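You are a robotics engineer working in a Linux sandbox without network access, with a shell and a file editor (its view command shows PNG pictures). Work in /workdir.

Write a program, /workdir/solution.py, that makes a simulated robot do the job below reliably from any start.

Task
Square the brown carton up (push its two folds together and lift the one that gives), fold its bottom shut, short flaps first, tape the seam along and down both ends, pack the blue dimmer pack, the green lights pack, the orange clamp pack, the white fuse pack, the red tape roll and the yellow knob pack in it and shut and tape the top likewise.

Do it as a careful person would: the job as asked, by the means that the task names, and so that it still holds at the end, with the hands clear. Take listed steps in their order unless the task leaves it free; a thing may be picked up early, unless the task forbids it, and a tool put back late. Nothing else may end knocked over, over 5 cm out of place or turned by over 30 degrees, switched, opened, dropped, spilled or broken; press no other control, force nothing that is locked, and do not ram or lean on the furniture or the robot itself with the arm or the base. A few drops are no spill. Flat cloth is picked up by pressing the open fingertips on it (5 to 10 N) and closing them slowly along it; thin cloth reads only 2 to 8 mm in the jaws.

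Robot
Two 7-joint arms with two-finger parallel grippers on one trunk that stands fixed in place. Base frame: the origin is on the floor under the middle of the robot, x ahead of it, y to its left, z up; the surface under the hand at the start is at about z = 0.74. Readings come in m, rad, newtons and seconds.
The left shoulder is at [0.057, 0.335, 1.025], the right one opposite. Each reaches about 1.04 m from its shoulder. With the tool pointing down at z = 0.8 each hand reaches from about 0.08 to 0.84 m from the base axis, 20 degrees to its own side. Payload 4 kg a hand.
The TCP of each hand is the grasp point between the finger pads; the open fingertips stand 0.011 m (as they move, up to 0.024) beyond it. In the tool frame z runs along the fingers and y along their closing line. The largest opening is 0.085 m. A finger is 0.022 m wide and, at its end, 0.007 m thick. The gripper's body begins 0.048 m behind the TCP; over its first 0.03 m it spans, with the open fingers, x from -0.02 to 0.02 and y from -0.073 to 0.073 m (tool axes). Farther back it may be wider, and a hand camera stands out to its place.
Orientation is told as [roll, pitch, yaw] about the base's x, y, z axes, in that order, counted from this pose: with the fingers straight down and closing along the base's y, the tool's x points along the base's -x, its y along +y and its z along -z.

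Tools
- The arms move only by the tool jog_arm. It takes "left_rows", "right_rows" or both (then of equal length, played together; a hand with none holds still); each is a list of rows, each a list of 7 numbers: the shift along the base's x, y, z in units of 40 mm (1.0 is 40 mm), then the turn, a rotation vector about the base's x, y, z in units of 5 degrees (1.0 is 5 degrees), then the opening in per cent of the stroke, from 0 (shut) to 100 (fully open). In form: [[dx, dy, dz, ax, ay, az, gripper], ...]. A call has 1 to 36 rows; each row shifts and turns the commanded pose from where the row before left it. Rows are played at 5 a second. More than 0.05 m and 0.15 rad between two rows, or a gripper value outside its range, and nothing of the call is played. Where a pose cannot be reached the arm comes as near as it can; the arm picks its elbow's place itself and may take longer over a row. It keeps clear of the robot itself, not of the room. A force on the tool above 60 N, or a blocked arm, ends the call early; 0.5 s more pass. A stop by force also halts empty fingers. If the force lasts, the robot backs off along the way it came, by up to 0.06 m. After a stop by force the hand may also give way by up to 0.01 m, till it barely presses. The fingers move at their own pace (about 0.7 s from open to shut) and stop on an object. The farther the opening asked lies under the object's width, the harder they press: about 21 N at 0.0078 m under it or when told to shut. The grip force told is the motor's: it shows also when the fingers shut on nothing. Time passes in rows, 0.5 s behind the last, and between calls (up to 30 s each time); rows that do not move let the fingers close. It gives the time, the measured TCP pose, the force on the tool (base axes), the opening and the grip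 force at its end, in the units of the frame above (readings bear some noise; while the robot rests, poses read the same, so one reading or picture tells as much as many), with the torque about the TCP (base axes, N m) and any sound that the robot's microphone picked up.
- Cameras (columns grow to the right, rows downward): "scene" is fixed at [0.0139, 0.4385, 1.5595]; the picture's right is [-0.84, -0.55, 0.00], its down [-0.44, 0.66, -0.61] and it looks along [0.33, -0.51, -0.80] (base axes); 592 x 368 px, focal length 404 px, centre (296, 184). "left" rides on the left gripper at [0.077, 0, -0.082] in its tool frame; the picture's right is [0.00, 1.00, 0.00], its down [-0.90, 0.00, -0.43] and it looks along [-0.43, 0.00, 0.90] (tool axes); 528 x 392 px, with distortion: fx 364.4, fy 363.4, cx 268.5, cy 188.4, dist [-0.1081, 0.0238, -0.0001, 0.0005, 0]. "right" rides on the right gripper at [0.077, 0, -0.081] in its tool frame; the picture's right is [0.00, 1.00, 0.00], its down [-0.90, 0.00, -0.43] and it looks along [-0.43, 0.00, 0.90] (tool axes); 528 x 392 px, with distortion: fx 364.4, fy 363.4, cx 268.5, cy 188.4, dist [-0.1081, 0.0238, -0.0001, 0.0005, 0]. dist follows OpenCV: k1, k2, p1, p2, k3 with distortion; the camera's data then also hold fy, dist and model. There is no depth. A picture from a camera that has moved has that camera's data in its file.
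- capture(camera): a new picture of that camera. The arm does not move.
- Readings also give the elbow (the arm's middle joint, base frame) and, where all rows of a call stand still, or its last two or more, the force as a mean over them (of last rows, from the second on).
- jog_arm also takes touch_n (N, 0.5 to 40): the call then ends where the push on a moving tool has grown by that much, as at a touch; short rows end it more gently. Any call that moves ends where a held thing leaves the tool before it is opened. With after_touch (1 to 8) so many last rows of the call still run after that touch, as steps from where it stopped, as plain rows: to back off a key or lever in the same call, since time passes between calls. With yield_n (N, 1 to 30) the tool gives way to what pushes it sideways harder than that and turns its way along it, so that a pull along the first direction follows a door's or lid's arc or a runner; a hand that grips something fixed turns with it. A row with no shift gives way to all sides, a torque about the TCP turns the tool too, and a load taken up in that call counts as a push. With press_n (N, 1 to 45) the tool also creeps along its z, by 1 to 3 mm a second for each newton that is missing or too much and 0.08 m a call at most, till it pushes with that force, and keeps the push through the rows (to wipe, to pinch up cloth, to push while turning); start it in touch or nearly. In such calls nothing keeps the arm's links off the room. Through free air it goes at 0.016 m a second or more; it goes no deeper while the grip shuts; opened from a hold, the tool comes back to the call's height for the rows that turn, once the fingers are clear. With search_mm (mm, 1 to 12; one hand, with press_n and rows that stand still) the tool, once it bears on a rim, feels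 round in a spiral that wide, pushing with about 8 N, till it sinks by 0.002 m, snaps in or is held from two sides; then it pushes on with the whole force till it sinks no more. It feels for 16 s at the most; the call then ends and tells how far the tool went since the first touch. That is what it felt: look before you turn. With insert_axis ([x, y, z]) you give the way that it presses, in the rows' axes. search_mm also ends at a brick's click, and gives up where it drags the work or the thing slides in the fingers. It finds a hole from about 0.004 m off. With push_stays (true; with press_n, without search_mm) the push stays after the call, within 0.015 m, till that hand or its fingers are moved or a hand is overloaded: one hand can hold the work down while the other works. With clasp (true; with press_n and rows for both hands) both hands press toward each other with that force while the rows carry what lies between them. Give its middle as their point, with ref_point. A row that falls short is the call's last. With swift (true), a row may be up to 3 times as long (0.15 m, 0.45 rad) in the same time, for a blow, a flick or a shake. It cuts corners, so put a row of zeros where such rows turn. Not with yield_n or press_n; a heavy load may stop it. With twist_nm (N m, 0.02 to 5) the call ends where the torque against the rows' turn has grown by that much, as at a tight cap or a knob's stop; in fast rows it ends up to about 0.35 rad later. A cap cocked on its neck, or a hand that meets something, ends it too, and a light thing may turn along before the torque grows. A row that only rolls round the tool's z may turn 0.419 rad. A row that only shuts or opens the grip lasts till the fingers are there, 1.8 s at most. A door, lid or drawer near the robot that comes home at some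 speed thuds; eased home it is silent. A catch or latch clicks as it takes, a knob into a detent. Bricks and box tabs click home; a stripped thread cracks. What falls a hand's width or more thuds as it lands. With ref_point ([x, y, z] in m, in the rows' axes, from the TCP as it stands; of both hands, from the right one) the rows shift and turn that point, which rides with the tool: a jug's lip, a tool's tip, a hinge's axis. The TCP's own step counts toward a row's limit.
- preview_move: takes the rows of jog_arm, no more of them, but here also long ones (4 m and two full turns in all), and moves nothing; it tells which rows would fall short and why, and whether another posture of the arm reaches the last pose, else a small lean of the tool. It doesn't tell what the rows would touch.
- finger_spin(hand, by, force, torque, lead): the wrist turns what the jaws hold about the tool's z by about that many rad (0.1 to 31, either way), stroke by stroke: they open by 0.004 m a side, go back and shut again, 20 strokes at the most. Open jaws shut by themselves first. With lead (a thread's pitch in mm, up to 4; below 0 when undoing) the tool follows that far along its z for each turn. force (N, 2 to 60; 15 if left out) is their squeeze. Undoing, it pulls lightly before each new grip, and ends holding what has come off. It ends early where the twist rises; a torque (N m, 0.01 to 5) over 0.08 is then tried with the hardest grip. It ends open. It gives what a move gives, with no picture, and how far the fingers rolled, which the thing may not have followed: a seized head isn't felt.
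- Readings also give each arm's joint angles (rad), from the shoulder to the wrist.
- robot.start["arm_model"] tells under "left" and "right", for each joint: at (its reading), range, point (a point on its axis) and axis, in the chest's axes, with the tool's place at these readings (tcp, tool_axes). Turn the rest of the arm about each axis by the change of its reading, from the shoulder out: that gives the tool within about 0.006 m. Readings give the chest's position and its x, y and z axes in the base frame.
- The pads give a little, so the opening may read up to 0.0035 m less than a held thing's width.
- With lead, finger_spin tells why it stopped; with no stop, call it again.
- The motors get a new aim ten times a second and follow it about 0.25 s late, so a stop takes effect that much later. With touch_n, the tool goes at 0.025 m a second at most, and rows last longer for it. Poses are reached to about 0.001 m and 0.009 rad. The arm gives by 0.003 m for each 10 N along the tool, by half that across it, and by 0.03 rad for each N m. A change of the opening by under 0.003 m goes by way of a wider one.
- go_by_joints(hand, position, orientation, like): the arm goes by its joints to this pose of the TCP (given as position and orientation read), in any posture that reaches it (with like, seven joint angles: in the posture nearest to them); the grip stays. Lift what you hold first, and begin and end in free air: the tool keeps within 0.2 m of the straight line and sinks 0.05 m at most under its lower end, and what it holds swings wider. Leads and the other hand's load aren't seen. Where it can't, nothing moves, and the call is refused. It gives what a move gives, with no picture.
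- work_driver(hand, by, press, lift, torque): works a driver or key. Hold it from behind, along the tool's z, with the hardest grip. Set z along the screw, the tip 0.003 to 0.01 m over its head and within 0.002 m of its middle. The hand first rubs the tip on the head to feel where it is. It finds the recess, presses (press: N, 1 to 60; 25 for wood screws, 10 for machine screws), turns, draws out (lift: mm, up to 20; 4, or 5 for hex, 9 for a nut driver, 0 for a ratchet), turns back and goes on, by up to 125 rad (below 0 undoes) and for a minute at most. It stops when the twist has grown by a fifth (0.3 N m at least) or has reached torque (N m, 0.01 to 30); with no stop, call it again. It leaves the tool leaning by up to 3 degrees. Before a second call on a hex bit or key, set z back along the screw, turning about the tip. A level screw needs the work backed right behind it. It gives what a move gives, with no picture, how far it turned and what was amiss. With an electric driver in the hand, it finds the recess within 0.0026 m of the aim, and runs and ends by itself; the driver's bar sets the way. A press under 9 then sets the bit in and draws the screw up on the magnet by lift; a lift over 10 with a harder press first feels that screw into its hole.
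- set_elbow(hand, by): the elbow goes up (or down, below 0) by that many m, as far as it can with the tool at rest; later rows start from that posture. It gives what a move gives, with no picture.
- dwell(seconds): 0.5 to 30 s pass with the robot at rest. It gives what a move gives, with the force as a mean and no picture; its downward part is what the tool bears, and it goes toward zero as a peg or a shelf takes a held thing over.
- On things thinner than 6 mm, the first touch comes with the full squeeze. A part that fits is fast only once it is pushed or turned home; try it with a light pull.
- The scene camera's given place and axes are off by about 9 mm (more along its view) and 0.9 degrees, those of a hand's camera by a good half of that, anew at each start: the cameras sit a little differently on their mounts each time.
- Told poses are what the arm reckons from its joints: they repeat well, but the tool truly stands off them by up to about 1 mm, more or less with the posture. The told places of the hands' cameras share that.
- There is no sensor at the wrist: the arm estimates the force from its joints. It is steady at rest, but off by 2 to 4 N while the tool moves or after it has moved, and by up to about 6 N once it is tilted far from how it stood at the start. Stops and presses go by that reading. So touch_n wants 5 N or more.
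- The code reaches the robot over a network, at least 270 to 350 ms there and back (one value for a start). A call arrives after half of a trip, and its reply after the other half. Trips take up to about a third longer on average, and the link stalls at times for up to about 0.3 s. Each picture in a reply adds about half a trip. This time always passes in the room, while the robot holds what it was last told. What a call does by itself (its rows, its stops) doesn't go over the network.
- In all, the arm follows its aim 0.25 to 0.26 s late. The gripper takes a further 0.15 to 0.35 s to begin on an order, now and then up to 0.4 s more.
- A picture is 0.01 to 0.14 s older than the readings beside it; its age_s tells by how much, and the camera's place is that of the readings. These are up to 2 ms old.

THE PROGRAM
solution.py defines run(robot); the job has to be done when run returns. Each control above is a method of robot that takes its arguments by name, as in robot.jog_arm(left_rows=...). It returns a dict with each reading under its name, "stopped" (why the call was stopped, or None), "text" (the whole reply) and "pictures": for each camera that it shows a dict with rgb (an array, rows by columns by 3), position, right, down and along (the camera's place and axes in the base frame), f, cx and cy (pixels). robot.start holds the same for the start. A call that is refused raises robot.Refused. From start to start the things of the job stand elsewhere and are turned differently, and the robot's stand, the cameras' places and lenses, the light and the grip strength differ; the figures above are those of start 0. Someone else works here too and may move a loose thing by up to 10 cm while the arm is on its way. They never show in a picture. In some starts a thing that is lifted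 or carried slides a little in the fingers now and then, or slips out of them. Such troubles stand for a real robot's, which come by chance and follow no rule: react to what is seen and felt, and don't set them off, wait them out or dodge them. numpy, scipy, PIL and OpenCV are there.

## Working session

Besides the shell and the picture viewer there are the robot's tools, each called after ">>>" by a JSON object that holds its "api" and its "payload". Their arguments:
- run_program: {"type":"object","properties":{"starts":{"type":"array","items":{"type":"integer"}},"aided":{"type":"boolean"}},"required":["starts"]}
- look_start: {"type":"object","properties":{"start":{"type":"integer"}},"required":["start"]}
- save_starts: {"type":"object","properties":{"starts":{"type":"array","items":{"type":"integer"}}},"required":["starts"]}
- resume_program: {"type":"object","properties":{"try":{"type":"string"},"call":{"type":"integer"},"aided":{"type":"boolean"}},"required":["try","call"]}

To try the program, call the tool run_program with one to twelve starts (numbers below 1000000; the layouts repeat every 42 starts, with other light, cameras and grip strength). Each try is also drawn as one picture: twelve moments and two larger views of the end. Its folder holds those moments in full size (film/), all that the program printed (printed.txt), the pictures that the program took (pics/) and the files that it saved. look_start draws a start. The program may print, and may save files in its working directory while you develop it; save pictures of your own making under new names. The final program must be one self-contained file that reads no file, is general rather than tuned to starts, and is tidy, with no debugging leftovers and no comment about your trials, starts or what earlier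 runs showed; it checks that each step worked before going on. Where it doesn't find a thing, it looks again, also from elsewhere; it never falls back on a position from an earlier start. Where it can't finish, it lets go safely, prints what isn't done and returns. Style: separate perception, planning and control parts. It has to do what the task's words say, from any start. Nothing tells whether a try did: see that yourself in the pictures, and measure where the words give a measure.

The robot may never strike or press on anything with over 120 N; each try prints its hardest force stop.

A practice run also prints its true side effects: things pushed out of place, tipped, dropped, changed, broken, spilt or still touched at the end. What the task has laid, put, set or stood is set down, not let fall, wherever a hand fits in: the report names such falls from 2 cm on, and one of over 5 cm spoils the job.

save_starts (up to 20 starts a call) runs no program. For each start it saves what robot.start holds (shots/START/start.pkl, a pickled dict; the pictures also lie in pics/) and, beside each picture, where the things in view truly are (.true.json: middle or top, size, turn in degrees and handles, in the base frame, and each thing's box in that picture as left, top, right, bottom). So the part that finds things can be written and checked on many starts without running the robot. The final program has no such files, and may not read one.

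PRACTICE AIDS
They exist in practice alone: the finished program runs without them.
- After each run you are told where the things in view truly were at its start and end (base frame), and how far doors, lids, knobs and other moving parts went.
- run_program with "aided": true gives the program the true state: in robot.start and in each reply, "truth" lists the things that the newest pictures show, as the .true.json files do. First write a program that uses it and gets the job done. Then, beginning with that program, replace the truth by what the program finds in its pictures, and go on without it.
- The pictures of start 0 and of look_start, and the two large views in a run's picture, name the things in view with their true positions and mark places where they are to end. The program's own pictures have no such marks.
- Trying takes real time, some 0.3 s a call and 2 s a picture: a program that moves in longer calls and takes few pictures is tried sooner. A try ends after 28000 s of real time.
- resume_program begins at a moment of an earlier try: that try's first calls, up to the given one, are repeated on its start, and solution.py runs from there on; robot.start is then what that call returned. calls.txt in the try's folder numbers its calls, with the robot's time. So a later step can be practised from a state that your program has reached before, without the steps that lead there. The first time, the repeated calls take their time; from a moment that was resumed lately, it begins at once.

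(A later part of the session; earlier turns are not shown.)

```bash
cd /workdir && cat src/c_moves.py
```

```text
# ---------------------------------------------------------------- planning: the moves
# A move is a dict of the ways in which each hand can do its part, mostly in the frame of the thing worked on.
# The flat carton's frame lies on the table under the middle of its lower long wall, y toward the left fold.
# The squared carton's frame is in its middle, x along the seam, z toward the end that is being worked on.
# The tape gun's frame is in its roller, x toward the nose, y toward the roll.

CLASP_OPENING = 0.06
STRADDLE_OPENING = 0.07
HOLD_OPENING = 0.04
GUN_OPENING = 0.055
TURNING_STYLES = ((1, 33, 60), (1, 33, 72), (1, 47, 60), (1, 47, 72), (1, 60, 72), (-1, 60, 33), (-1, 60, 47), (-1, 60, 60))

GUN_SWIVEL = 21.7                                                                       # of the gun in the fingers
GUN_PICK = frame((-0.188, 0.0335, 0), ry(-14) @ rz(180) @ DOWN)                         # the hand on the lying gun
GUN_GRIP = frame((-0.195, 0.0335, -0.0045), ry(-16 - GUN_SWIVEL) @ rz(180) @ DOWN)      # its handle's end against the palm
GUN_NOSE = vec(0.012, 0, -GUN_HALF)
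GUN_BALLS = np.array([(0, 0, 0, 0.028), (-0.05, 0.025, 0, 0.035), (-0.105, 0.058, 0, 0.06), (-0.16, 0.035, 0, 0.03),
                      (-0.24, 0.0335, 0, 0.02), (-0.285, 0.0335, 0, 0.027)])
GUN_LOAD = np.column_stack([apply(inverse(GUN_GRIP), GUN_BALLS[:, :3]), GUN_BALLS[:, 3]])


def sighting(point, distance, R):
    """The hand's pose at which a point lies `distance` from its camera, amid what the fingers leave clear of the picture."""
    return with_point(point, R @ DOWN, (0.077 - distance * sin(16), 0, distance * cos(16) - 0.082))


def surveying(point, yaw, pitch):
    return [Way(abs(more) / 40, view=sighting(point, distance, rz(yaw) @ ry(pitch + more)))
            for distance, more in ((0.43, 0), (0.41, 12), (0.45, -12))]


def viewing(hand, point, distance, yaw, side=None):
    """Look at a point from above, or from `side`; best with the picture's rows along the bearing `yaw`."""
    tilts = (0, 15, 30) if side is None else (50, 35)
    side = unit(vec(0.06 - point[0], 0.335 * SIDE[hand] - point[1], 0)) if side is None else side
    return {hand: [Way(cost + abs(tilt - tilts[0]) / 60,
                       view=sighting(point, distance + more, about(np.cross(EZ, side), tilt) @ rz(yaw + turn) @ ry(10)))
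                   for turn, cost, more in ((-90, 0, 0), (90, 0, 0), (0, 0.3, 0.03), (180, 0.3, 0.03)) for tilt in tilts]}


def parking(hand, work):
    """Hold the hand high on its own side, well away from the place of work."""
    spots = [vec(x, y * SIDE[hand], 1.12) for x, y in ((0.4, 0.36), (0.36, 0.46), (0.32, 0.56), (0.28, 0.66))]
    return {hand: [Way(abs(turn) / 400 + 0.1 * i + 8 * max(0, 0.42 - norm((spot - work)[:2])), park=frame(spot, rz(turn) @ DOWN))
                   for i, spot in enumerate(spots) for turn in (0, -90, 90, 180)]}


def dragging(start, goal):
    """Slide the flat carton over the table under the open fingertips of both hands; failing that, of one."""
    def way(y, turn, lean, cost):
        def tips(z):
            return with_point((0, y, z), rz(turn) @ ry(-lean) @ DOWN, (-FINGER * np.sign(lean), 0, tip_depth(STROKE)))

        return Way(cost + lean / 100, hover=start @ tips(0.12), above=start @ tips(0.025), press=start @ tips(0.004),
                   drag=course @ tips(0.004), clear=goal @ tips(0.1))

    course = [blend(start, goal, share) for share in np.linspace(0, 1, 4)]
    return [{hand: [way(y, turn * SIDE[hand], lean, cost) for turn, lean in ((0, 0), (0, 20), (-50, 20), (-90, 20))] for hand, y in spots.items()}
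            for cost, spots in ((0, {'left': 0.04, 'right': -0.18}), (12, {'right': -0.07}), (12, {'left': -0.07}))]


def squaring(higher=0.0):
    """Push the folds together till the right one rises, lead it up and then past upright, as card springs back."""
    def left(y, lean):
        return with_point((0, y, 2 * FINGER * sin(lean)), rx(-lean) @ rz(-90) @ DOWN, (-FINGER, 0, tip_depth(CLASP_OPENING)))

    def right(y, z, lean, finger, yaw):
        side = finger * (STROKE / 2 + 0.001 * (finger + 1)) * cos(yaw)
        return with_point((0, y, z), rx(lean) @ rz(yaw) @ DOWN, (0, side, tip_depth(STROKE)))

    def inward(a):
        return np.interp(a, (8, 20, 45), (0.025, 0.008, 0.002)), 0.11 * (1 - cos(a))

    def backing(a):
        return left(LENGTH / 2 - sum(inward(a)), np.interp(a, (20, 50, 90), (9, 13, 26)))

    def lifting(a, yaw):
        press, slide = inward(a)
        rise = WIDTH * sin(a) + np.interp(a, (8, 20, 90), (0.0087 + higher, 0.0024, -0.001))
        return right(-LENGTH / 2 - slide + press - WIDTH * cos(a), rise, 25, -1, yaw)

    def leaning(a, lean, yaw):
        return right(-LENGTH / 2 - 0.115 + STROKE - WIDTH * cos(a), 0.0035 + 0.137 * sin(a), lean, 1, yaw)

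    opening, rising, over = (4, 8, 12, 16, 20), (30, 45, 60, 75, 90), np.linspace(99, 137, 5)
    near, up = left(LENGTH / 2 + 0.007, 9), backing(90)
    away = shifted(up, (0, 0.16, 0.24))
    ways = {'left': [Way(hover=raised(near, 0.12), above=raised(near, 0.02), down=near, push=backing(0),
                         open=[backing(a) for a in opening], rise=[backing(a) for a in rising], level=[up] * 2,
                         leave=[shifted(up, (0, 0.03, 0)), away], over=[away] * 5, back=[away] * 3)], 'right': []}
    for yaw in (0, 180):
        near, up = right(-LENGTH / 2 - WIDTH - 0.010, 0.0087 + higher, 25, -1, yaw), leaning(90, 0, yaw)
        ways['right'].append(Way(
            hover=raised(near, 0.12), above=raised(near, 0.02), down=near, push=lifting(0, yaw),
            open=[lifting(a, yaw) for a in opening], rise=[lifting(a, yaw) for a in rising],
            level=[leaning(90, 25, yaw), up], leave=[up] * 2, over=[leaning(a, 0, yaw) for a in over],
            back=[leaning(115, 0, yaw), up, raised(up, 0.08)]))
    return ways


def wall_grip(normal, lean, slant, side, point):
    """Both fingertips on a wall; the hand stands `slant` degrees off it, toward `lean`, and may rock past 90."""
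    R = axes_from(-(normal * sin(slant) + lean * cos(slant)), side * (normal * cos(slant) - lean * sin(slant)))
    edge = np.sign(cos(slant))
    return with_point(point + lean * FINGER * edge, R, (-FINGER * side * edge, 0, tip_depth(CLASP_OPENING)))


def clasping(course, goal, axis, half, middle, styles):
    """Clasp the carton by the two walls that face along `axis` and lead it through `course`.

    A style is the direction that the hand leans to, the side of its camera and its slant at each pose.
    """
    ways = {hand: [] for hand in HANDS}
    for hand, (lean, side, slants) in itertools.product(HANDS, styles):
        normal, slants = axis * SIDE[hand], np.broadcast_to(slants, len(course))
        grips = [pose @ wall_grip(normal, lean, slant, side, middle + normal * (half - 0.006)) for pose, slant in zip(course, slants)]
        near, part = (shifted(grips[i], course[i][:3, :3] @ normal * 0.028) for i in (0, -1))
        ways[hand].append(Way(goal=goal, hover=raised(near, 0.1), near=near, clasp=grips[0], course=grips[1:-1],
                              land=grips[-1], part=part, clear=raised(part, 0.1)))
    return ways


def skimming(poses, corners, lifts):
    """The poses with the carton's lowest corner so far over the table."""
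    return [raised(pose, TABLE_Z + lift - apply(pose, corners)[:, 2].min())
            for pose, lift in zip(poses, np.broadcast_to(lifts, len(poses)))]


def standing_up(start, goal):
    poses = skimming([blend(start, goal, share) for share in np.linspace(0, 1, 10)], TUBE.corners, 0.015)
    leans = [EZ * sin(a) - EY * cos(a) for a in (20, 40, 60, 80)]
    styles = [(lean, side, slant) for lean in leans for side, slant in ((1, 33), (1, 47), (-1, 66))]
    return clasping([start] + poses + [goal], goal, EX, END, vec(0, 0, 0), styles)


def turning_over(start, middle):
    """Bring the carton to the pose `middle`, and turn it there end over end."""
    poses = [blend(start, middle, share) for share in np.linspace(0, 1, 4)]
    poses += [middle @ frame(R=ry(a)) for a in np.linspace(0, 180, 13)[1:]]
    shares = np.r_[np.zeros(5), np.linspace(0, 1, 13)[1:], 1]
    lifts = np.interp(shares[1:-1], (0, 0.3, 0.8, 1), (0.015, 0.05, 0.06, 0.03))
    course = [start] + skimming(poses, BOTTOM_TAPED.corners, lifts) + skimming(poses[-1:], BOTTOM_TAPED.corners, 0)
    styles = [(EZ, side, np.interp(shares, (0, 0.3, 0.7, 1), (first, 80, 100, 180 - last)))
              for side, first, last in TURNING_STYLES]
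    return clasping(course, course[-1] @ frame(R=ry(180)), EY, WIDTH / 2 + CARD, EZ * -0.028, styles)


def reaching_sides():
    """The first part of turning the carton over."""
    return {hand: [Way(hover=way['hover'], near=way['near']) for way in ways]
            for hand, ways in turning_over(np.eye(4), np.eye(4)).items()}


def swinging(start, goal, lift):
    """Pinch a long flap and swing the empty carton round by it; one move for each hand."""
    course = [raised(blend(start, goal, share), lift) for share in np.linspace(0, 1, 5)]
    grips = [frame((0, side * (WIDTH + CARD) / 2, RIM + 0.05), ry(pitch) @ rz(turn) @ DOWN)
             for side, turn, pitch in itertools.product((-1, 1), (0, 180), (0, -25, 25))]
    back = frame((0, 0, -0.07))
    return [{hand: [Way(hover=start @ grip @ back, pinch=start @ grip, lift=course[0] @ grip, course=course[1:] @ grip,
                        land=goal @ grip, clear=goal @ grip @ back) for grip in grips]} for hand in ('right', 'left')]


def hinge_of(side):
    """For the carton's sides in the order +x, +y, -x, -y: the outward direction, and the middle of the upper flap's crease."""
    outward = rz(90 * side) @ EX
    return outward, outward * vec(LENGTH + CARD, WIDTH + CARD, 0) / 2 + EZ * (RIM if side % 2 else RIM - CARD)


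def leaning_out(outward, lean, aside):
    return about(outward, aside) @ axes_from(-(EZ * cos(lean) + outward * sin(lean)), outward)


def folding(side, shape, last, radius, leans):
    """Push a flap in with shut fingers. `leans` holds choices of (outward, sideways) lean of the hand."""
    def tip(angle, lean, aside):
        run, face = EZ * cos(angle) - outward * sin(angle), outward * cos(angle) + EZ * sin(angle)
        R = leaning_out(outward, np.interp(angle, (110, 135), (lean, min(lean, 9))), aside)
        point = hinge + run * np.interp(angle, (0, 90), (0.05, radius)) + face * (CARD / 2 + FINGER * abs(face @ R[:, 0]))
        if side % 2 == 0:
            point[1] += 0.05 * R[1, 2]      # keeps the knuckles midway between the long flaps
        return with_point(point, R, (0, 0, tip_depth(0)))

    (outward, hinge), first = hinge_of(side), min(shape[1 + side], 0)
    return [Way(abs(lean[1]) / (100 if side % 2 else 40) + 0.4 * (lean[0] < 10), hover=shifted(tip(first, *lean), outward * 0.025 + EZ * 0.04),
                beside=shifted(tip(first, *lean), outward * 0.025), start=[tip(0, *lean), tip(24, *lean)],
                fold=[tip(a, *lean) for a in np.linspace(24, last, 8)[1:]],
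                back=[tip(a, *lean) for a in np.linspace(last, 40, 5)[1:]] + [shifted(tip(40, *lean), outward * 0.04 + EZ * 0.06)])
            for lean in leans]


def short_flaps(shape, empty):
    """In the empty carton they can be folded so far that they stay level."""
    last, leans = (152, ((15, 0), (2, 0), (15, -14))) if empty else (112, ((15, 0), (15, -20), (2, 0), (2, -20)))
    return {hand: folding(1 - SIDE[hand], shape, last, 0.05, leans) for hand in HANDS}


def long_leans(hand):
    return (30, 0), (45, 0), (30, -20 * SIDE[hand]), (30, 20 * SIDE[hand])


def long_flaps(shape, hands=HANDS):
    return {hand: folding(2 - SIDE[hand], shape, 97, 0.04, long_leans(hand)) for hand in hands}


def spreading(shape):
    """Bend both long flaps a little outward from inside, so that the short ones pass between them."""
    def ways(side, leans):
        def finger(angle, lean, aside):
            edge = hinge + (FLAP + CARD / 2) * (EZ * cos(angle) - outward * sin(angle))
            return with_point(edge - outward * CARD / 2, leaning_out(outward, lean, aside), (FINGER, 0, tip_depth(0) - 0.02))

        (outward, hinge), first = hinge_of(side), max(shape[1 + side], 0) + 12
        return [Way(abs(lean[1]) / 100, hover=raised(finger(first, *lean), 0.06), inside=finger(first, *lean),
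                    spread=[finger(0, *lean), finger(-22, *lean)], back=[finger(5, *lean), raised(finger(5, *lean), 0.05)]) for lean in leans]

    return {hand: ways(2 - SIDE[hand], long_leans(hand)) for hand in HANDS}


def pressing(spot, depth, opening, turns, height=0.09):
    """The left hand's fingertips come down on a spot of the carton's top, with any of the turns given."""
    return {'left': [Way(cost, **{stage: with_point((*spot, TOP + z), R @ DOWN, (0, 0, tip_depth(opening)))
                                  for stage, z in (('hover', height), ('press', -depth))}) for R, cost in turns]}


def keeping_short_flaps():
    return pressing((0, 0.028), 0.009, STROKE, [(rx(-3) @ rz(-90), 0), (rx(-10) @ rz(-90), 0.3)])


def straddling():
    """Hold both long flaps down, a finger on each."""
    turns = [(rz(yaw) @ ry(-lean), abs(yaw) / 150) for yaw, lean in ((0, 8), (0, 15), (-25, 8), (-25, 15), (-40, 22))]
    return pressing((-0.047, 0), 0.007, STRADDLE_OPENING, turns, 0.07)


def steadying():
    """Hold the carton down behind the gun."""
    turns = [(rz(yaw) @ rx(-lean) @ rz(-90), yaw / 150 + abs(lean - 30) / 50) for yaw in (0, 30) for lean in (30, 45)]
    return pressing((0.045, 0.02), 0.007, HOLD_OPENING, turns, 0.05)


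def taping():
    """Roll up the far end, along the seam and down the near end, and tilt the blade into the tape."""
    def at(*marks):
        return [frame((x, 0, TOP + z), ry(pitch) @ rx(90)) @ GUN_GRIP for x, z, pitch in marks]

    out, on = END + ROLLER, ROLLER - 0.004
    middle = Way(along=at((0.03, on, 86), (0, on, 74), (-0.03, on - 0.002, 62), (-0.06, on - 0.004, 50), (-0.09, on - 0.006, 38)))
    near = Way(corner=at((-0.09, on - 0.006, 38), (0.002 - END, on, 37), (-out, on + 0.003, 37), (-out - 0.009, 0.002, 37),
                         (-out - 0.008, -0.014, 37)),
               press=at((0.008 - out, -0.014, 37)), leg=at((0.008 - out, -0.046, 37)),
               cut=at((0.008 - out, -0.046, 55), (0.008 - out, -0.046, 61)),
               leave=at((-out - 0.012, -0.044, 58), (-out - 0.025, -0.036, 66), (-out - 0.03, -0.01, 70)))
    return {'right': [Way(then=(middle, near), hover=at((out + 0.015, 0.08, 68)),
                          beside=at((out + 0.018, 0.03, 74), (out + 0.018, -0.015, 86), (out + 0.015, -0.048, 86)),
                          press=at((out - 0.014, -0.048, 86)), leg=at((out - 0.014, -0.01, 86)),
                          corner=at((out - 0.005, 0.004, 86), (END + 0.003, ROLLER, 86), (END - 0.006, on + 0.003, 86), (END - 0.016, on, 86)),
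                          along=at((0.03, on, 86)))]}


def starting_tape():
    """The left hand holds the flaps down while the right one begins to tape."""
    move = taping()
    rest = len(move['right'][0].path) - 1
    return {'left': [Way(way.cost, hover=way['hover'], press=[way['press'][0]] * rest) for way in straddling()['left']], **move}


def tilted_gun(grip, angle):
    """The hand's pose when it keeps its pitch while the gun, held by `grip`, turns about its nose on the table."""
    return frame(GUN_NOSE + ry(angle) @ (place(grip) - GUN_NOSE), GUN_PICK[:3, :3])


def taking_gun():
    """Lift the handle with a light grip, so that the gun swivels till the handle's end rests against the palm."""
    swivel = [tilted_gun(GUN_PICK, a) for a in np.linspace(0, GUN_SWIVEL, 5)[1:]]
    return {'right': [Way(hover=raised(GUN_PICK, 0.12), above=raised(GUN_PICK, 0.03), grip=GUN_PICK, swivel=swivel,
                          lift=raised(swivel[-1], 0.13))]}


def setting_down(lower):
    """Set a held thing down through these poses of the hand."""
    return Way(hover=raised(lower[0], 0.1), above=raised(lower[0], 0.01), lower=lower, clear=raised(lower[-1], 0.12))


def laying_gun():
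    return setting_down([tilted_gun(GUN_GRIP, a) for a in np.linspace(GUN_SWIVEL, 0.6, 5)])


def good_grip(good):
    """The hand on a good, across its width; it leans so that it keeps clear of the carton's end."""
    _, width, height = good.size
    pitch = np.interp(abs(good.along), (0.02, 0.021, 0.045, 0.062), (-12, 12, 12, 20))
    grip = with_point((0, 0, height / 2 - min(0.022, height - 0.006)), ry(pitch) @ rz(180) @ DOWN,
                      (FINGER * np.sign(pitch), 0, tip_depth(width)))
    grip[0, 3] = 0.012 * sin(pitch)
    return grip


def putting(good, box):
    """Set a held good on its place in the carton: the ways, for either hand."""
    facings = (0, 180) if abs(good.along) < 0.02 else (0,) if good.along < 0 else (180,)
    puts = [box @ good.slot @ frame((0, 0, 0.001), rz(facing)) @ good_grip(good) for facing in facings]
    overs = [raised(put, place(box)[2] + RIM + FLAP + 0.06 - place(put)[2]) for put in puts]
    return [Way(over=over, put=put, clear=over) for put, over in zip(puts, overs)]


def packing(good, pose, box):
    """The same, beginning with taking the good."""
    ways = []
    for way, turn in itertools.product(putting(good, box), range(0, 360, 90 if good.size[0] == good.size[1] else 180)):
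        pick, over = pose @ frame(R=rz(turn)) @ good_grip(good), way['over'][0]
        up = blend(pick, over, 0.15)
        up[2, 3] = over[2, 3]
        ways.append(Way(hover=raised(pick, 0.1), above=raised(pick, 0.03), grip=pick, lift=raised(pick, 0.07), up=up, **way.stages))
    return ways
```

```bash
cd /workdir && cat src/b_planning.py
```

```text
# ---------------------------------------------------------------- planning

# Balls that cover the hand (x, y, z in the tool frame, radius): wrist, cameras, links, fingertips.
HAND_BALLS = np.array([
    (0, 0, -0.25, 0.046), (0, 0, -0.18, 0.046), (0, 0, -0.11, 0.046), (-0.035, 0, -0.09, 0.025),
    (0.05, 0.02, -0.17, 0.03), (0.05, -0.02, -0.17, 0.03), (0.075, 0, -0.09, 0.027),
    (0, 0.042, -0.055, 0.026), (0, -0.042, -0.055, 0.026), (0, 0.03, 0, 0.016), (0, -0.03, 0, 0.016)])
UPPER_ARM = ((0.1, 0.06), (0.25, 0.06), (0.42, 0.056), (0.6, 0.052), (0.8, 0.056), (1.0, 0.062))   # share, radius
FOREARM = ((0.25, 0.052), (0.5, 0.048), (0.75, 0.048), (1.0, 0.052))
ARM = slice(0, len(UPPER_ARM) + len(FOREARM) + 1)       # links and wrist among an arm's balls
HAND = slice(ARM.stop, None)
TIPS = slice(ARM.stop + len(HAND_BALLS) - 3, ARM.stop + len(HAND_BALLS) - 1)
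NO_LOAD = np.zeros((0, 4))
BARRED = 100.0                                          # cost of a plan that can't be carried out

GOOD = 1.0                                              # cost below which no better plan is sought
DETOUR = vec(1, 1, 0.5, 1, 0.5, 1, 0.5)                 # how far each joint may stray on a detour
SWINGS = ((0, 0, 0), (0.1, 0, 0), (0.1, 0.1, 0), (0.05, 0.04, 8), (0.16, 0, 30), (0.16, 0.04, 30))    # lift, sink, detours tried
LOST = 0.04                                             # miss (m, rad) at which an arm has lost its path

# How a hand gets to a way's start: through the poses `lead`, then by its joints through `postures`.
Plan = namedtuple('Plan', 'cost way lead postures lead_balls work_balls')


class Way:
    """One way to do a move with one hand: named stages of poses, from free air on.

    `then` holds the ways that follow it, each after the elbow has been set anew; `goal` is where it leaves its thing.
    """

    def __init__(self, cost=0.0, then=(), goal=None, **stages):
        self.cost, self.then, self.goal = cost, then, goal
        self.stages = {name: np.reshape(poses, (-1, 4, 4)) for name, poses in stages.items()}
        self.path = np.concatenate(list(self.stages.values()))

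    def __getitem__(self, stage):
        return self.stages[stage]

    def at(self, pose):
        """This way, laid out in a thing's own frame, for that thing at `pose`."""
        return Way(self.cost, [way.at(pose) for way in self.then], **{n: pose @ s for n, s in self.stages.items()})


def placed(ways, pose):
    return {hand: [way.at(pose) for way in ways[hand]] for hand in ways}


def shortfall(value, wanted, least, scale):
    """Cost of a margin that is smaller than wanted."""
    return np.maximum(0, wanted - value) / scale + BARRED * (value < least)


def awkward(q):
    """Cost of ending in a posture from which other moves are hard to reach: shoulder wound up, wrist bent backward."""
    return 2 * np.maximum(0, np.abs(q[:, 0]) - 1.5) + 2.5 * (q[:, 5] < 0)


def wrists(path):
    return path[:, :3, 3] - 0.3095 * path[:, :3, 2]


def arm_balls(shoulder, elbow, wrist, p, R, load):
    """Balls (x, y, z, radius) that cover an arm, its hand at the places p with the axes R, and its load."""
    links = [a + (b - a) * share for a, b, link in ((shoulder, elbow, UPPER_ARM), (elbow, wrist, FOREARM))
             for share, _ in link]
    hand = np.vstack([HAND_BALLS, load])
    centres = np.concatenate([np.stack(links, 1), p[:, None] + hand[:, :3] @ R.transpose(0, 2, 1)], 1)
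    radii = np.concatenate([[r for _, r in UPPER_ARM + FOREARM], hand[:, 3]])
    return np.concatenate([centres, np.broadcast_to(radii[:, None], (len(p), len(radii), 1))], 2)


class Chain:
    """Kinematics of one arm, for many joint vectors at once."""

    def __init__(self, model, chest):
        self.home = np.array(model['at'])
        self.limits = np.array(model['range'])
        self.points = np.array(model['point']) + chest
        self.axes = np.array([unit(np.array(a)) for a in model['axis']])
        u, _, vt = np.linalg.svd(np.array(model['tool_axes']).T)
        self.tool = frame(np.array(model['tcp']) + chest, u @ vt)
        self.skew = np.array([np.cross(np.eye(3), a) for a in self.axes])
        self.shoulder = self.points[1]
        self.upper, self.fore = norm(self.points[3] - self.points[1]), norm(self.points[5] - self.points[3])

    def forward(self, q):
        """Tool places, tool axes, joint places and joint axes."""
        d = (q - self.home)[..., None, None]
        turns = np.eye(3) + np.sin(d) * self.skew + (1 - np.cos(d)) * (self.skew @ self.skew)
        R, t = np.broadcast_to(np.eye(3), (len(q), 3, 3)), np.zeros((len(q), 3))
        joints, axes = np.empty((2, len(q), 7, 3))
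        for i in range(7):
            joints[:, i], axes[:, i] = R @ self.points[i] + t, R @ self.axes[i]
            R = R @ turns[:, i]
            t = joints[:, i] - R @ self.points[i]
        return R @ place(self.tool) + t, R @ self.tool[:3, :3], joints, axes

    def step(self, q, goal, damping=1e-5):
        """One least-squares step toward the goal, and the miss before it."""
        p, R, joints, axes = self.forward(q)
        J = np.concatenate([np.cross(axes, p[:, None] - joints), axes], 2)
        miss = np.hstack([place(goal) - p, Rotation.from_matrix(goal[:3, :3] @ R.transpose(0, 2, 1)).as_rotvec()])
        dq = (J @ np.linalg.solve(J.transpose(0, 2, 1) @ J + damping * np.eye(6), miss[..., None]))[..., 0]
        return q + dq / np.maximum(1, 2 * np.abs(dq).max(1, keepdims=True)), np.abs(miss).max(1)

    def margin(self, q):
        return np.minimum(q - self.limits[:, 0], self.limits[:, 1] - q).min(-1)

    def reaches(self, path):
        """A quick test: does the wrist stay within the arm's span?"""
        span = norm(wrists(np.asarray(path)) - self.shoulder, axis=1)
        return span.min() > 0.252 and span.max() < 0.728

    def elbows(self, path, swivels):
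        """Where the elbow is along the path, turned from its highest place by each of the swivels."""
        line = wrists(path) - self.shoulder
        span = norm(line, axis=1, keepdims=True)
        line = line / span
        up = EZ - line * line[:, 2:]
        up /= norm(up, axis=1, keepdims=True)
        foot = (self.upper ** 2 - self.fore ** 2 + span ** 2) / (2 * span)
        out = cos(swivels)[:, None, None] * up + sin(swivels)[:, None, None] * np.cross(line, up)
        return self.shoulder + line * foot + out * np.sqrt(self.upper ** 2 - foot ** 2)

    def elbow_choices(self, q, pose):
        """For each posture, those that come of raising or lowering the elbow with the tool at rest; and by how much."""
        way = np.repeat((1, -1), len(q))[:, None]
        postures = [np.vstack([q, q])]
        for _ in range(12):
            p, _, joints, axes = self.forward(postures[-1])
            free = np.linalg.svd(np.concatenate([np.cross(axes, p[:, None] - joints), axes], 2))[0][:, :, -1]
            rise = (np.cross(axes[:, :3], joints[:, 3:4] - joints[:, :3])[..., 2] * free[:, :3]).sum(1, keepdims=True)
            moved = self.step(postures[-1] + 0.16 * way * np.sign(rise) * free, pose)[0]
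            postures.append(np.where((self.margin(moved)[:, None] > 0.08) & (np.abs(rise) > 0.012), moved, postures[-1]))
        postures = np.concatenate(np.split(np.stack(postures, 1)[:, ::2], 2), 1)
        heights = self.forward(postures.reshape(-1, 7))[2][:, 3, 2].reshape(len(q), -1)
        return postures, heights - heights[:, :1]

    def postures(self, goal, tries=120):
        q = np.random.default_rng(0).uniform(*self.limits.T, (tries, 7))
        for i in range(20):
            q, miss = self.step(q, goal, 1e-3 if i < 15 else 1e-5)
        q = wrap(q, 2 * np.pi)
        return q[(miss < 1e-3) & (self.margin(q) > 0.06)]

    def track(self, q, path):
        """Joint angles along the path from each start q, as the arm's own control finds them."""
        course, worst = [], np.zeros(len(q))
        for goal in path:
            q, _ = self.step(q, goal)
            q, miss = self.step(q, goal)
            course.append(q)
            worst = np.maximum(worst, miss)
        return np.stack(course, 1), worst

    def balls(self, q, load=NO_LOAD):
        """Balls (x, y, z, radius) that cover the arm and its load; q may have any leading shape."""
        p, R, joints, _ = self.forward(q.reshape(-1, 7))
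        balls = arm_balls(joints[:, 1], joints[:, 3], joints[:, 5], p, R, load)
        return balls.reshape(*q.shape[:-1], -1, 4)


def ball_gap(a, b):
    """Smallest gap between two sets of balls (last but one axis)."""
    d = norm(a[..., :, None, :3] - b[..., None, :, :3], axis=-1) - a[..., :, None, 3] - b[..., None, :, 3]
    return d.min((-1, -2))


def apart(a, b):
    """Cost of two arms coming so near to each other."""
    return shortfall(np.min(ball_gap(a, b)), 0.045, 0.008, 0.025)


class Room:
    """What the arms must keep clear of: the robot's stand, the table, the wall, the unseen air above, named blocks."""

    def __init__(self):
        self.front_x, self.wall_y = 0.2, -0.68
        self.blocks = {}

    def put(self, name, pose, size):
        self.blocks[name] = inverse(pose), np.asarray(size) / 2

    def drop(self, name):
        self.blocks.pop(name, None)

    def gap(self, balls, but=()):
        p = balls[..., :3]
        x, y, z = np.moveaxis(p, -1, 0)
        gaps = [y - self.wall_y, np.hypot(x + 0.05, y) - 0.04, np.maximum(0.6 - x, 1.45 - z),
                np.hypot(np.hypot(x - 0.06, np.abs(y) - 0.33), np.maximum(z - 0.96, 0)) - 0.05]
        if 'table' not in but:
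            gaps.append(z - TABLE_Z)
        for name, (into, half) in self.blocks.items():
            if name not in but:
                out = np.abs(apply(into, p)) - half
                gaps.append(norm(np.maximum(out, 0), axis=-1) + np.minimum(out.max(-1), 0))
        return np.minimum.reduce(gaps) - balls[..., 3]


class Planner:
    """Chooses among ways to do a move, and finds the postures and approaches for it."""

    def __init__(self, start, room):
        self.room = room
        self.chains = {h: Chain(start['arm_model'][h], np.array(start['chest position'])) for h in HANDS}

    def margins(self, balls, joint_margin, touches):
        """What has to stay large along a course: (margin, wanted, least, scale of its cost)."""
        hand = (0.035, 0.008, 0.02) if touches is None else (0.015, -0.004, 0.015)
        return [(self.room.gap(balls[:, :, 2:ARM.stop]).min(2), 0.06, 0.015, 0.03),
                (self.room.gap(balls[:, :, HAND], touches or ()).min(2), *hand),
                (ball_gap(balls[:, :, :len(UPPER_ARM)], balls[:, :, HAND]), 0.05, 0.015, 0.02),
                (joint_margin, 0.25, 0.05, 0.12)]

    def rate(self, hand, course, load, touches=None):
        """Cost of each joint course, and its balls.

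        `touches` names what the hand works on. Without it the course leads through the air,
        and it is enough that no margin gets smaller than it is at the course's ends.
        """
        chain = self.chains[hand]
        balls = chain.balls(course, load)
        margins = self.margins(balls, chain.margin(course), touches)
        if touches is None:
            ends = [np.minimum(m[:, 0], np.maximum(m[:, -1], 0)) for m, *_ in margins]
            margins = [(m, np.minimum(wanted, end), np.minimum(least, end - 0.15 * scale), scale)
                       for end, (m, wanted, least, scale) in zip(ends, margins)]
        cost = sum(shortfall(m.min(1), *limits) for m, *limits in margins)
        if course.shape[1] > 1:
            cost += shortfall(-np.abs(np.diff(course, axis=1)).max((1, 2)), -0.3, -0.9, 0.15)
        return cost, balls

    def rate_work(self, hand, q, way, path, load, touches):
        """Cost of doing a way, whose fine path is given, from each posture q; and the balls along that path."""
        chain = self.chains[hand]
        course, miss = chain.track(q, path)
        cost, balls = self.rate(hand, course, load, touches)
        cost += way.cost + BARRED * (miss > LOST) + awkward(course[:, -1])
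        if way.then:
            cost[np.argsort(cost)[10:]] = BARRED
            hopeful = cost < BARRED
            q = course[hopeful, -1]
            for sequel in way.then if hopeful.any() else ():
                more, _, q = self.rate_sequel(hand, q, sequel, load, touches)
                cost[hopeful] += more
        return cost, balls

    def rate_sequel(self, hand, q, way, load, touches):
        """For each posture: the cost of a way after the best change of the elbow's height, that change, the last posture."""
        chain = self.chains[hand]
        postures, rises = chain.elbow_choices(q, way.path[0])
        course, miss = chain.track(postures.reshape(-1, 7), refine(way.path)[0])
        cost = (self.rate(hand, course, load, touches)[0] + BARRED * (miss > LOST)).reshape(rises.shape) + np.abs(rises)
        best = np.arange(len(q)), cost.argmin(1)
        return cost[best], rises[best], course[:, -1].reshape(postures.shape)[best]

    def ease(self, hand, way, load, touches):
        """A quick guess at a way's cost, for an arm that has the best of a few elbow places at each pose."""
        chain, path = self.chains[hand], np.concatenate([part.path for part in (way, *way.then)])
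        if not chain.reaches(path):
            return BARRED
        swivels = np.arange(-40, 61, 20) * -SIDE[hand]
        elbow, poses = chain.elbows(path, swivels).reshape(-1, 3), np.tile(path, (len(swivels), 1, 1))
        wrist = wrists(poses)
        balls = arm_balls(chain.shoulder, elbow, wrist, poses[:, :3, 3], poses[:, :3, :3], load)
        bend = np.arccos(np.clip(((wrist - elbow) * poses[:, :3, 2]).sum(1) / chain.fore, -1, 1))
        spare = np.minimum(chain.limits[5, 1] - bend, 8 * (0.735 - norm(wrist - chain.shoulder, axis=1)))
        cost = sum(shortfall(m, *limits) for m, *limits in self.margins(balls[:, None], spare[:, None], touches))
        return way.cost + (cost.reshape(len(swivels), -1) + np.abs(swivels)[:, None] / 400).min(0).max()

    def ease_of(self, ways, touches, load=NO_LOAD):
        """The same for a move: each hand takes its easiest way."""
        return sum(min(self.ease(hand, way, load, touches) for way in ways[hand]) for hand in ways)

    def rate_pair(self, ways, touches, loads):
        """Cost of a two-handed move from the best postures, however these are reached."""
        fine, options = iter(refine(*(way.path for h in HANDS for way in ways[h]))), []
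        for h in HANDS:
            starts = [(self.chains[h].postures(path[0]), way, path) for way, path in zip(ways[h], fine) if self.chains[h].reaches(path)]
            rated = [self.rate_work(h, *start, loads[h], touches) for start in starts if len(start[0])]
            if not rated:
                return BARRED
            options.append([np.concatenate([part[i][np.argsort(part[0])[:4]] for part in rated]) for i in (0, 1)])
        (left, left_balls), (right, right_balls) = options
        return min(a + b + apart(A, B) for a, A in zip(left, left_balls) for b, B in zip(right, right_balls))

    def squeeze(self, poses, touches):
        """Cost of how near a hand comes to things at these poses."""
        balls = np.concatenate([np.column_stack([apply(pose, HAND_BALLS[:, :3]), HAND_BALLS[:, 3]]) for pose in poses])
        return shortfall(self.room.gap(balls, touches).min(), 0.02, -0.006, 0.012)

    def leads(self, hand, start, goal):
        """Ways through the air from one pose to another: straight, over, or back toward the arm's own side."""
        twist = np.degrees(turn_between(start, goal)[2])
        home = vec(0.36, 0.22 * SIDE[hand], 1.12)
        for extra in (0, -360 * np.sign(twist)) if abs(twist) > 80 else (0,):
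            for lift, pull in ((0, 0), (0.09, 0), (0.05, 0.45), (0.1, 0.8)):
                vias = [blend(start, goal, share) for share in (0.25, 0.5, 0.75)]
                yield [frame(place(M) + EZ * lift + (home - place(M)) * pull, rz(extra * (i + 1) / 4) @ M[:3, :3])
                       for i, M in enumerate(vias)] + [goal] if extra or lift else [goal]

    def direct_plans(self, hand, q0, start, way, path, load, touches):
        """Plans that go through the air to the start of a fine path in the posture the arm has."""
        chain, found = self.chains[hand], []
        for lead in self.leads(hand, start, path[0]):
            fine, = refine([start] + lead)
            if chain.reaches(fine[1:]):
                course, miss = chain.track(q0[None], fine)
                lead_cost, lead_balls = self.rate(hand, course, load)
                if miss[0] > LOST or lead_cost[0] > BARRED:
                    continue
                work_cost, work_balls = self.rate_work(hand, course[:, -1], way, path, load, touches)
                cost = lead_cost[0] + work_cost[0] + 0.012 * len(fine)
                found.append(Plan(cost, way, lead, [], lead_balls[0], work_balls[0]))
                if cost < GOOD:
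                    break
        return found

    def swung_plans(self, hand, q0, start, way, path, load, touches, other=None):
        """Plans that swing the arm by its joints into another posture for the path, if need be round the `other` arm."""
        chain, found = self.chains[hand], []
        postures = chain.postures(path[0])
        if not len(postures):
            return found
        work_cost, work_balls = self.rate_work(hand, postures, way, path, load, touches)
        work_cost += 0.3 + 0.25 * np.abs(postures - q0).max(1)
        keep = np.array([i for i in np.argsort(work_cost)[:12] if work_cost[i] < BARRED], int)
        for lift, sink, detours in SWINGS if len(keep) else ():
            up, down = refine([start, raised(start, lift)])[0], refine([path[0], raised(path[0], sink)])[0]
            (before, miss_up), (after, miss_down) = chain.track(q0[None], up), chain.track(postures[keep], down)
            i, after, miss_down = (np.repeat(a, max(detours, 1), 0) for a in (keep, after, miss_down))
            first, last = np.repeat(before[:, -1:], len(i), 0), after[:, -1:]
            via = (first + last) / 2 + np.random.default_rng(0).normal(0, 0.45 * bool(detours), first.shape) * DETOUR
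            if detours:     # some come in from their own side
                via[::2] = last[::2] + 0.3 * (via - (first + last) / 2)[::2] - 0.7 * np.eye(7)[0]
            swings = [a + (b - a) * np.linspace(0, 1, 12)[:, None] for a, b in ((first, via), (via, last))]
            course = np.concatenate([np.repeat(before, len(i), 0), *swings, after[:, ::-1]], 1)
            cost, balls = self.rate(hand, course, load)
            cost += work_cost[i] + BARRED * (np.maximum(miss_up, miss_down) > LOST) + lift + sink + 0.5 * bool(detours)
            for j in np.flatnonzero(cost < BARRED) if other is not None else ():
                cost[j] += apart(balls[j], other)
            found += [Plan(cost[j], way, up[-1:] if lift else [], [via[j, 0], last[j, 0]] if detours else [last[j, 0]],
                           balls[j], work_balls[i[j]]) for j in np.argsort(cost)[:6]]
            if cost.min() < (BARRED if detours else work_cost.min() + 0.4):
                break
        return found

    def choose(self, arms, ways, touches):
        """The best of the ways for one hand or both: (cost, [(hand, plan), ...] in the order to approach)."""
        ways = {h: [way for way in ways[h] if self.chains[h].reaches(way.path)] for h in ways}
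        if not all(ways.values()):
            return BARRED, None
        fine = iter(refine(*(way.path for h in ways for way in ways[h])))
        ways = {h: [(way, next(fine)) for way in ways[h]] for h in ways}
        now = {h: self.chains[h].balls(arms.joints(h), arms.load[h]) for h in HANDS}
        plans, best = {h: [] for h in ways}, (BARRED, None)

        for effort in ('direct', 'swung', 'swung round'):
            others = {h: plans[h][0].work_balls[0] if plans.get(h) else now[h] for h in HANDS}
            for h in ways:
                search = {'direct': self.direct_plans, 'swung': self.swung_plans,
                          'swung round': functools.partial(self.swung_plans, other=others[OTHER[h]])}[effort]
                found = [plan for way, path in ways[h]
                         for plan in cheapest(search(h, arms.joints(h), arms.aim[h], way, path, arms.load[h], touches), 6)]
                plans[h] = cheapest(plans[h], 14) + cheapest(found, 14)
            best = best_order(plans, now, best)
            if best[0] < (GOOD * len(ways) if effort == 'direct' else BARRED):
                break
        return best


def cheapest(plans, count):
    return sorted((plan for plan in plans if plan.cost < BARRED), key=lambda plan: plan.cost)[:count]


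def best_order(plans, now, best):
    """The plans, one for each hand, and their order, that keep the arms apart and cost least, if less than `best`."""
    for chosen in itertools.product(*plans.values()):
        cost = sum(plan.cost for plan in chosen)
        for order in itertools.permutations(zip(plans, chosen)) if cost < best[0] else ():
            (first, a), (_, b) = order[0], order[-1]
            clash = apart(a.lead_balls, now[OTHER[first]])
            if len(order) == 2:
                clash += apart(b.lead_balls, a.work_balls[0]) + apart(a.work_balls, b.work_balls)
            else:
                clash += apart(a.work_balls, now[OTHER[first]])
            if cost + clash < best[0]:
                best = (cost + clash, order)
    return best
```

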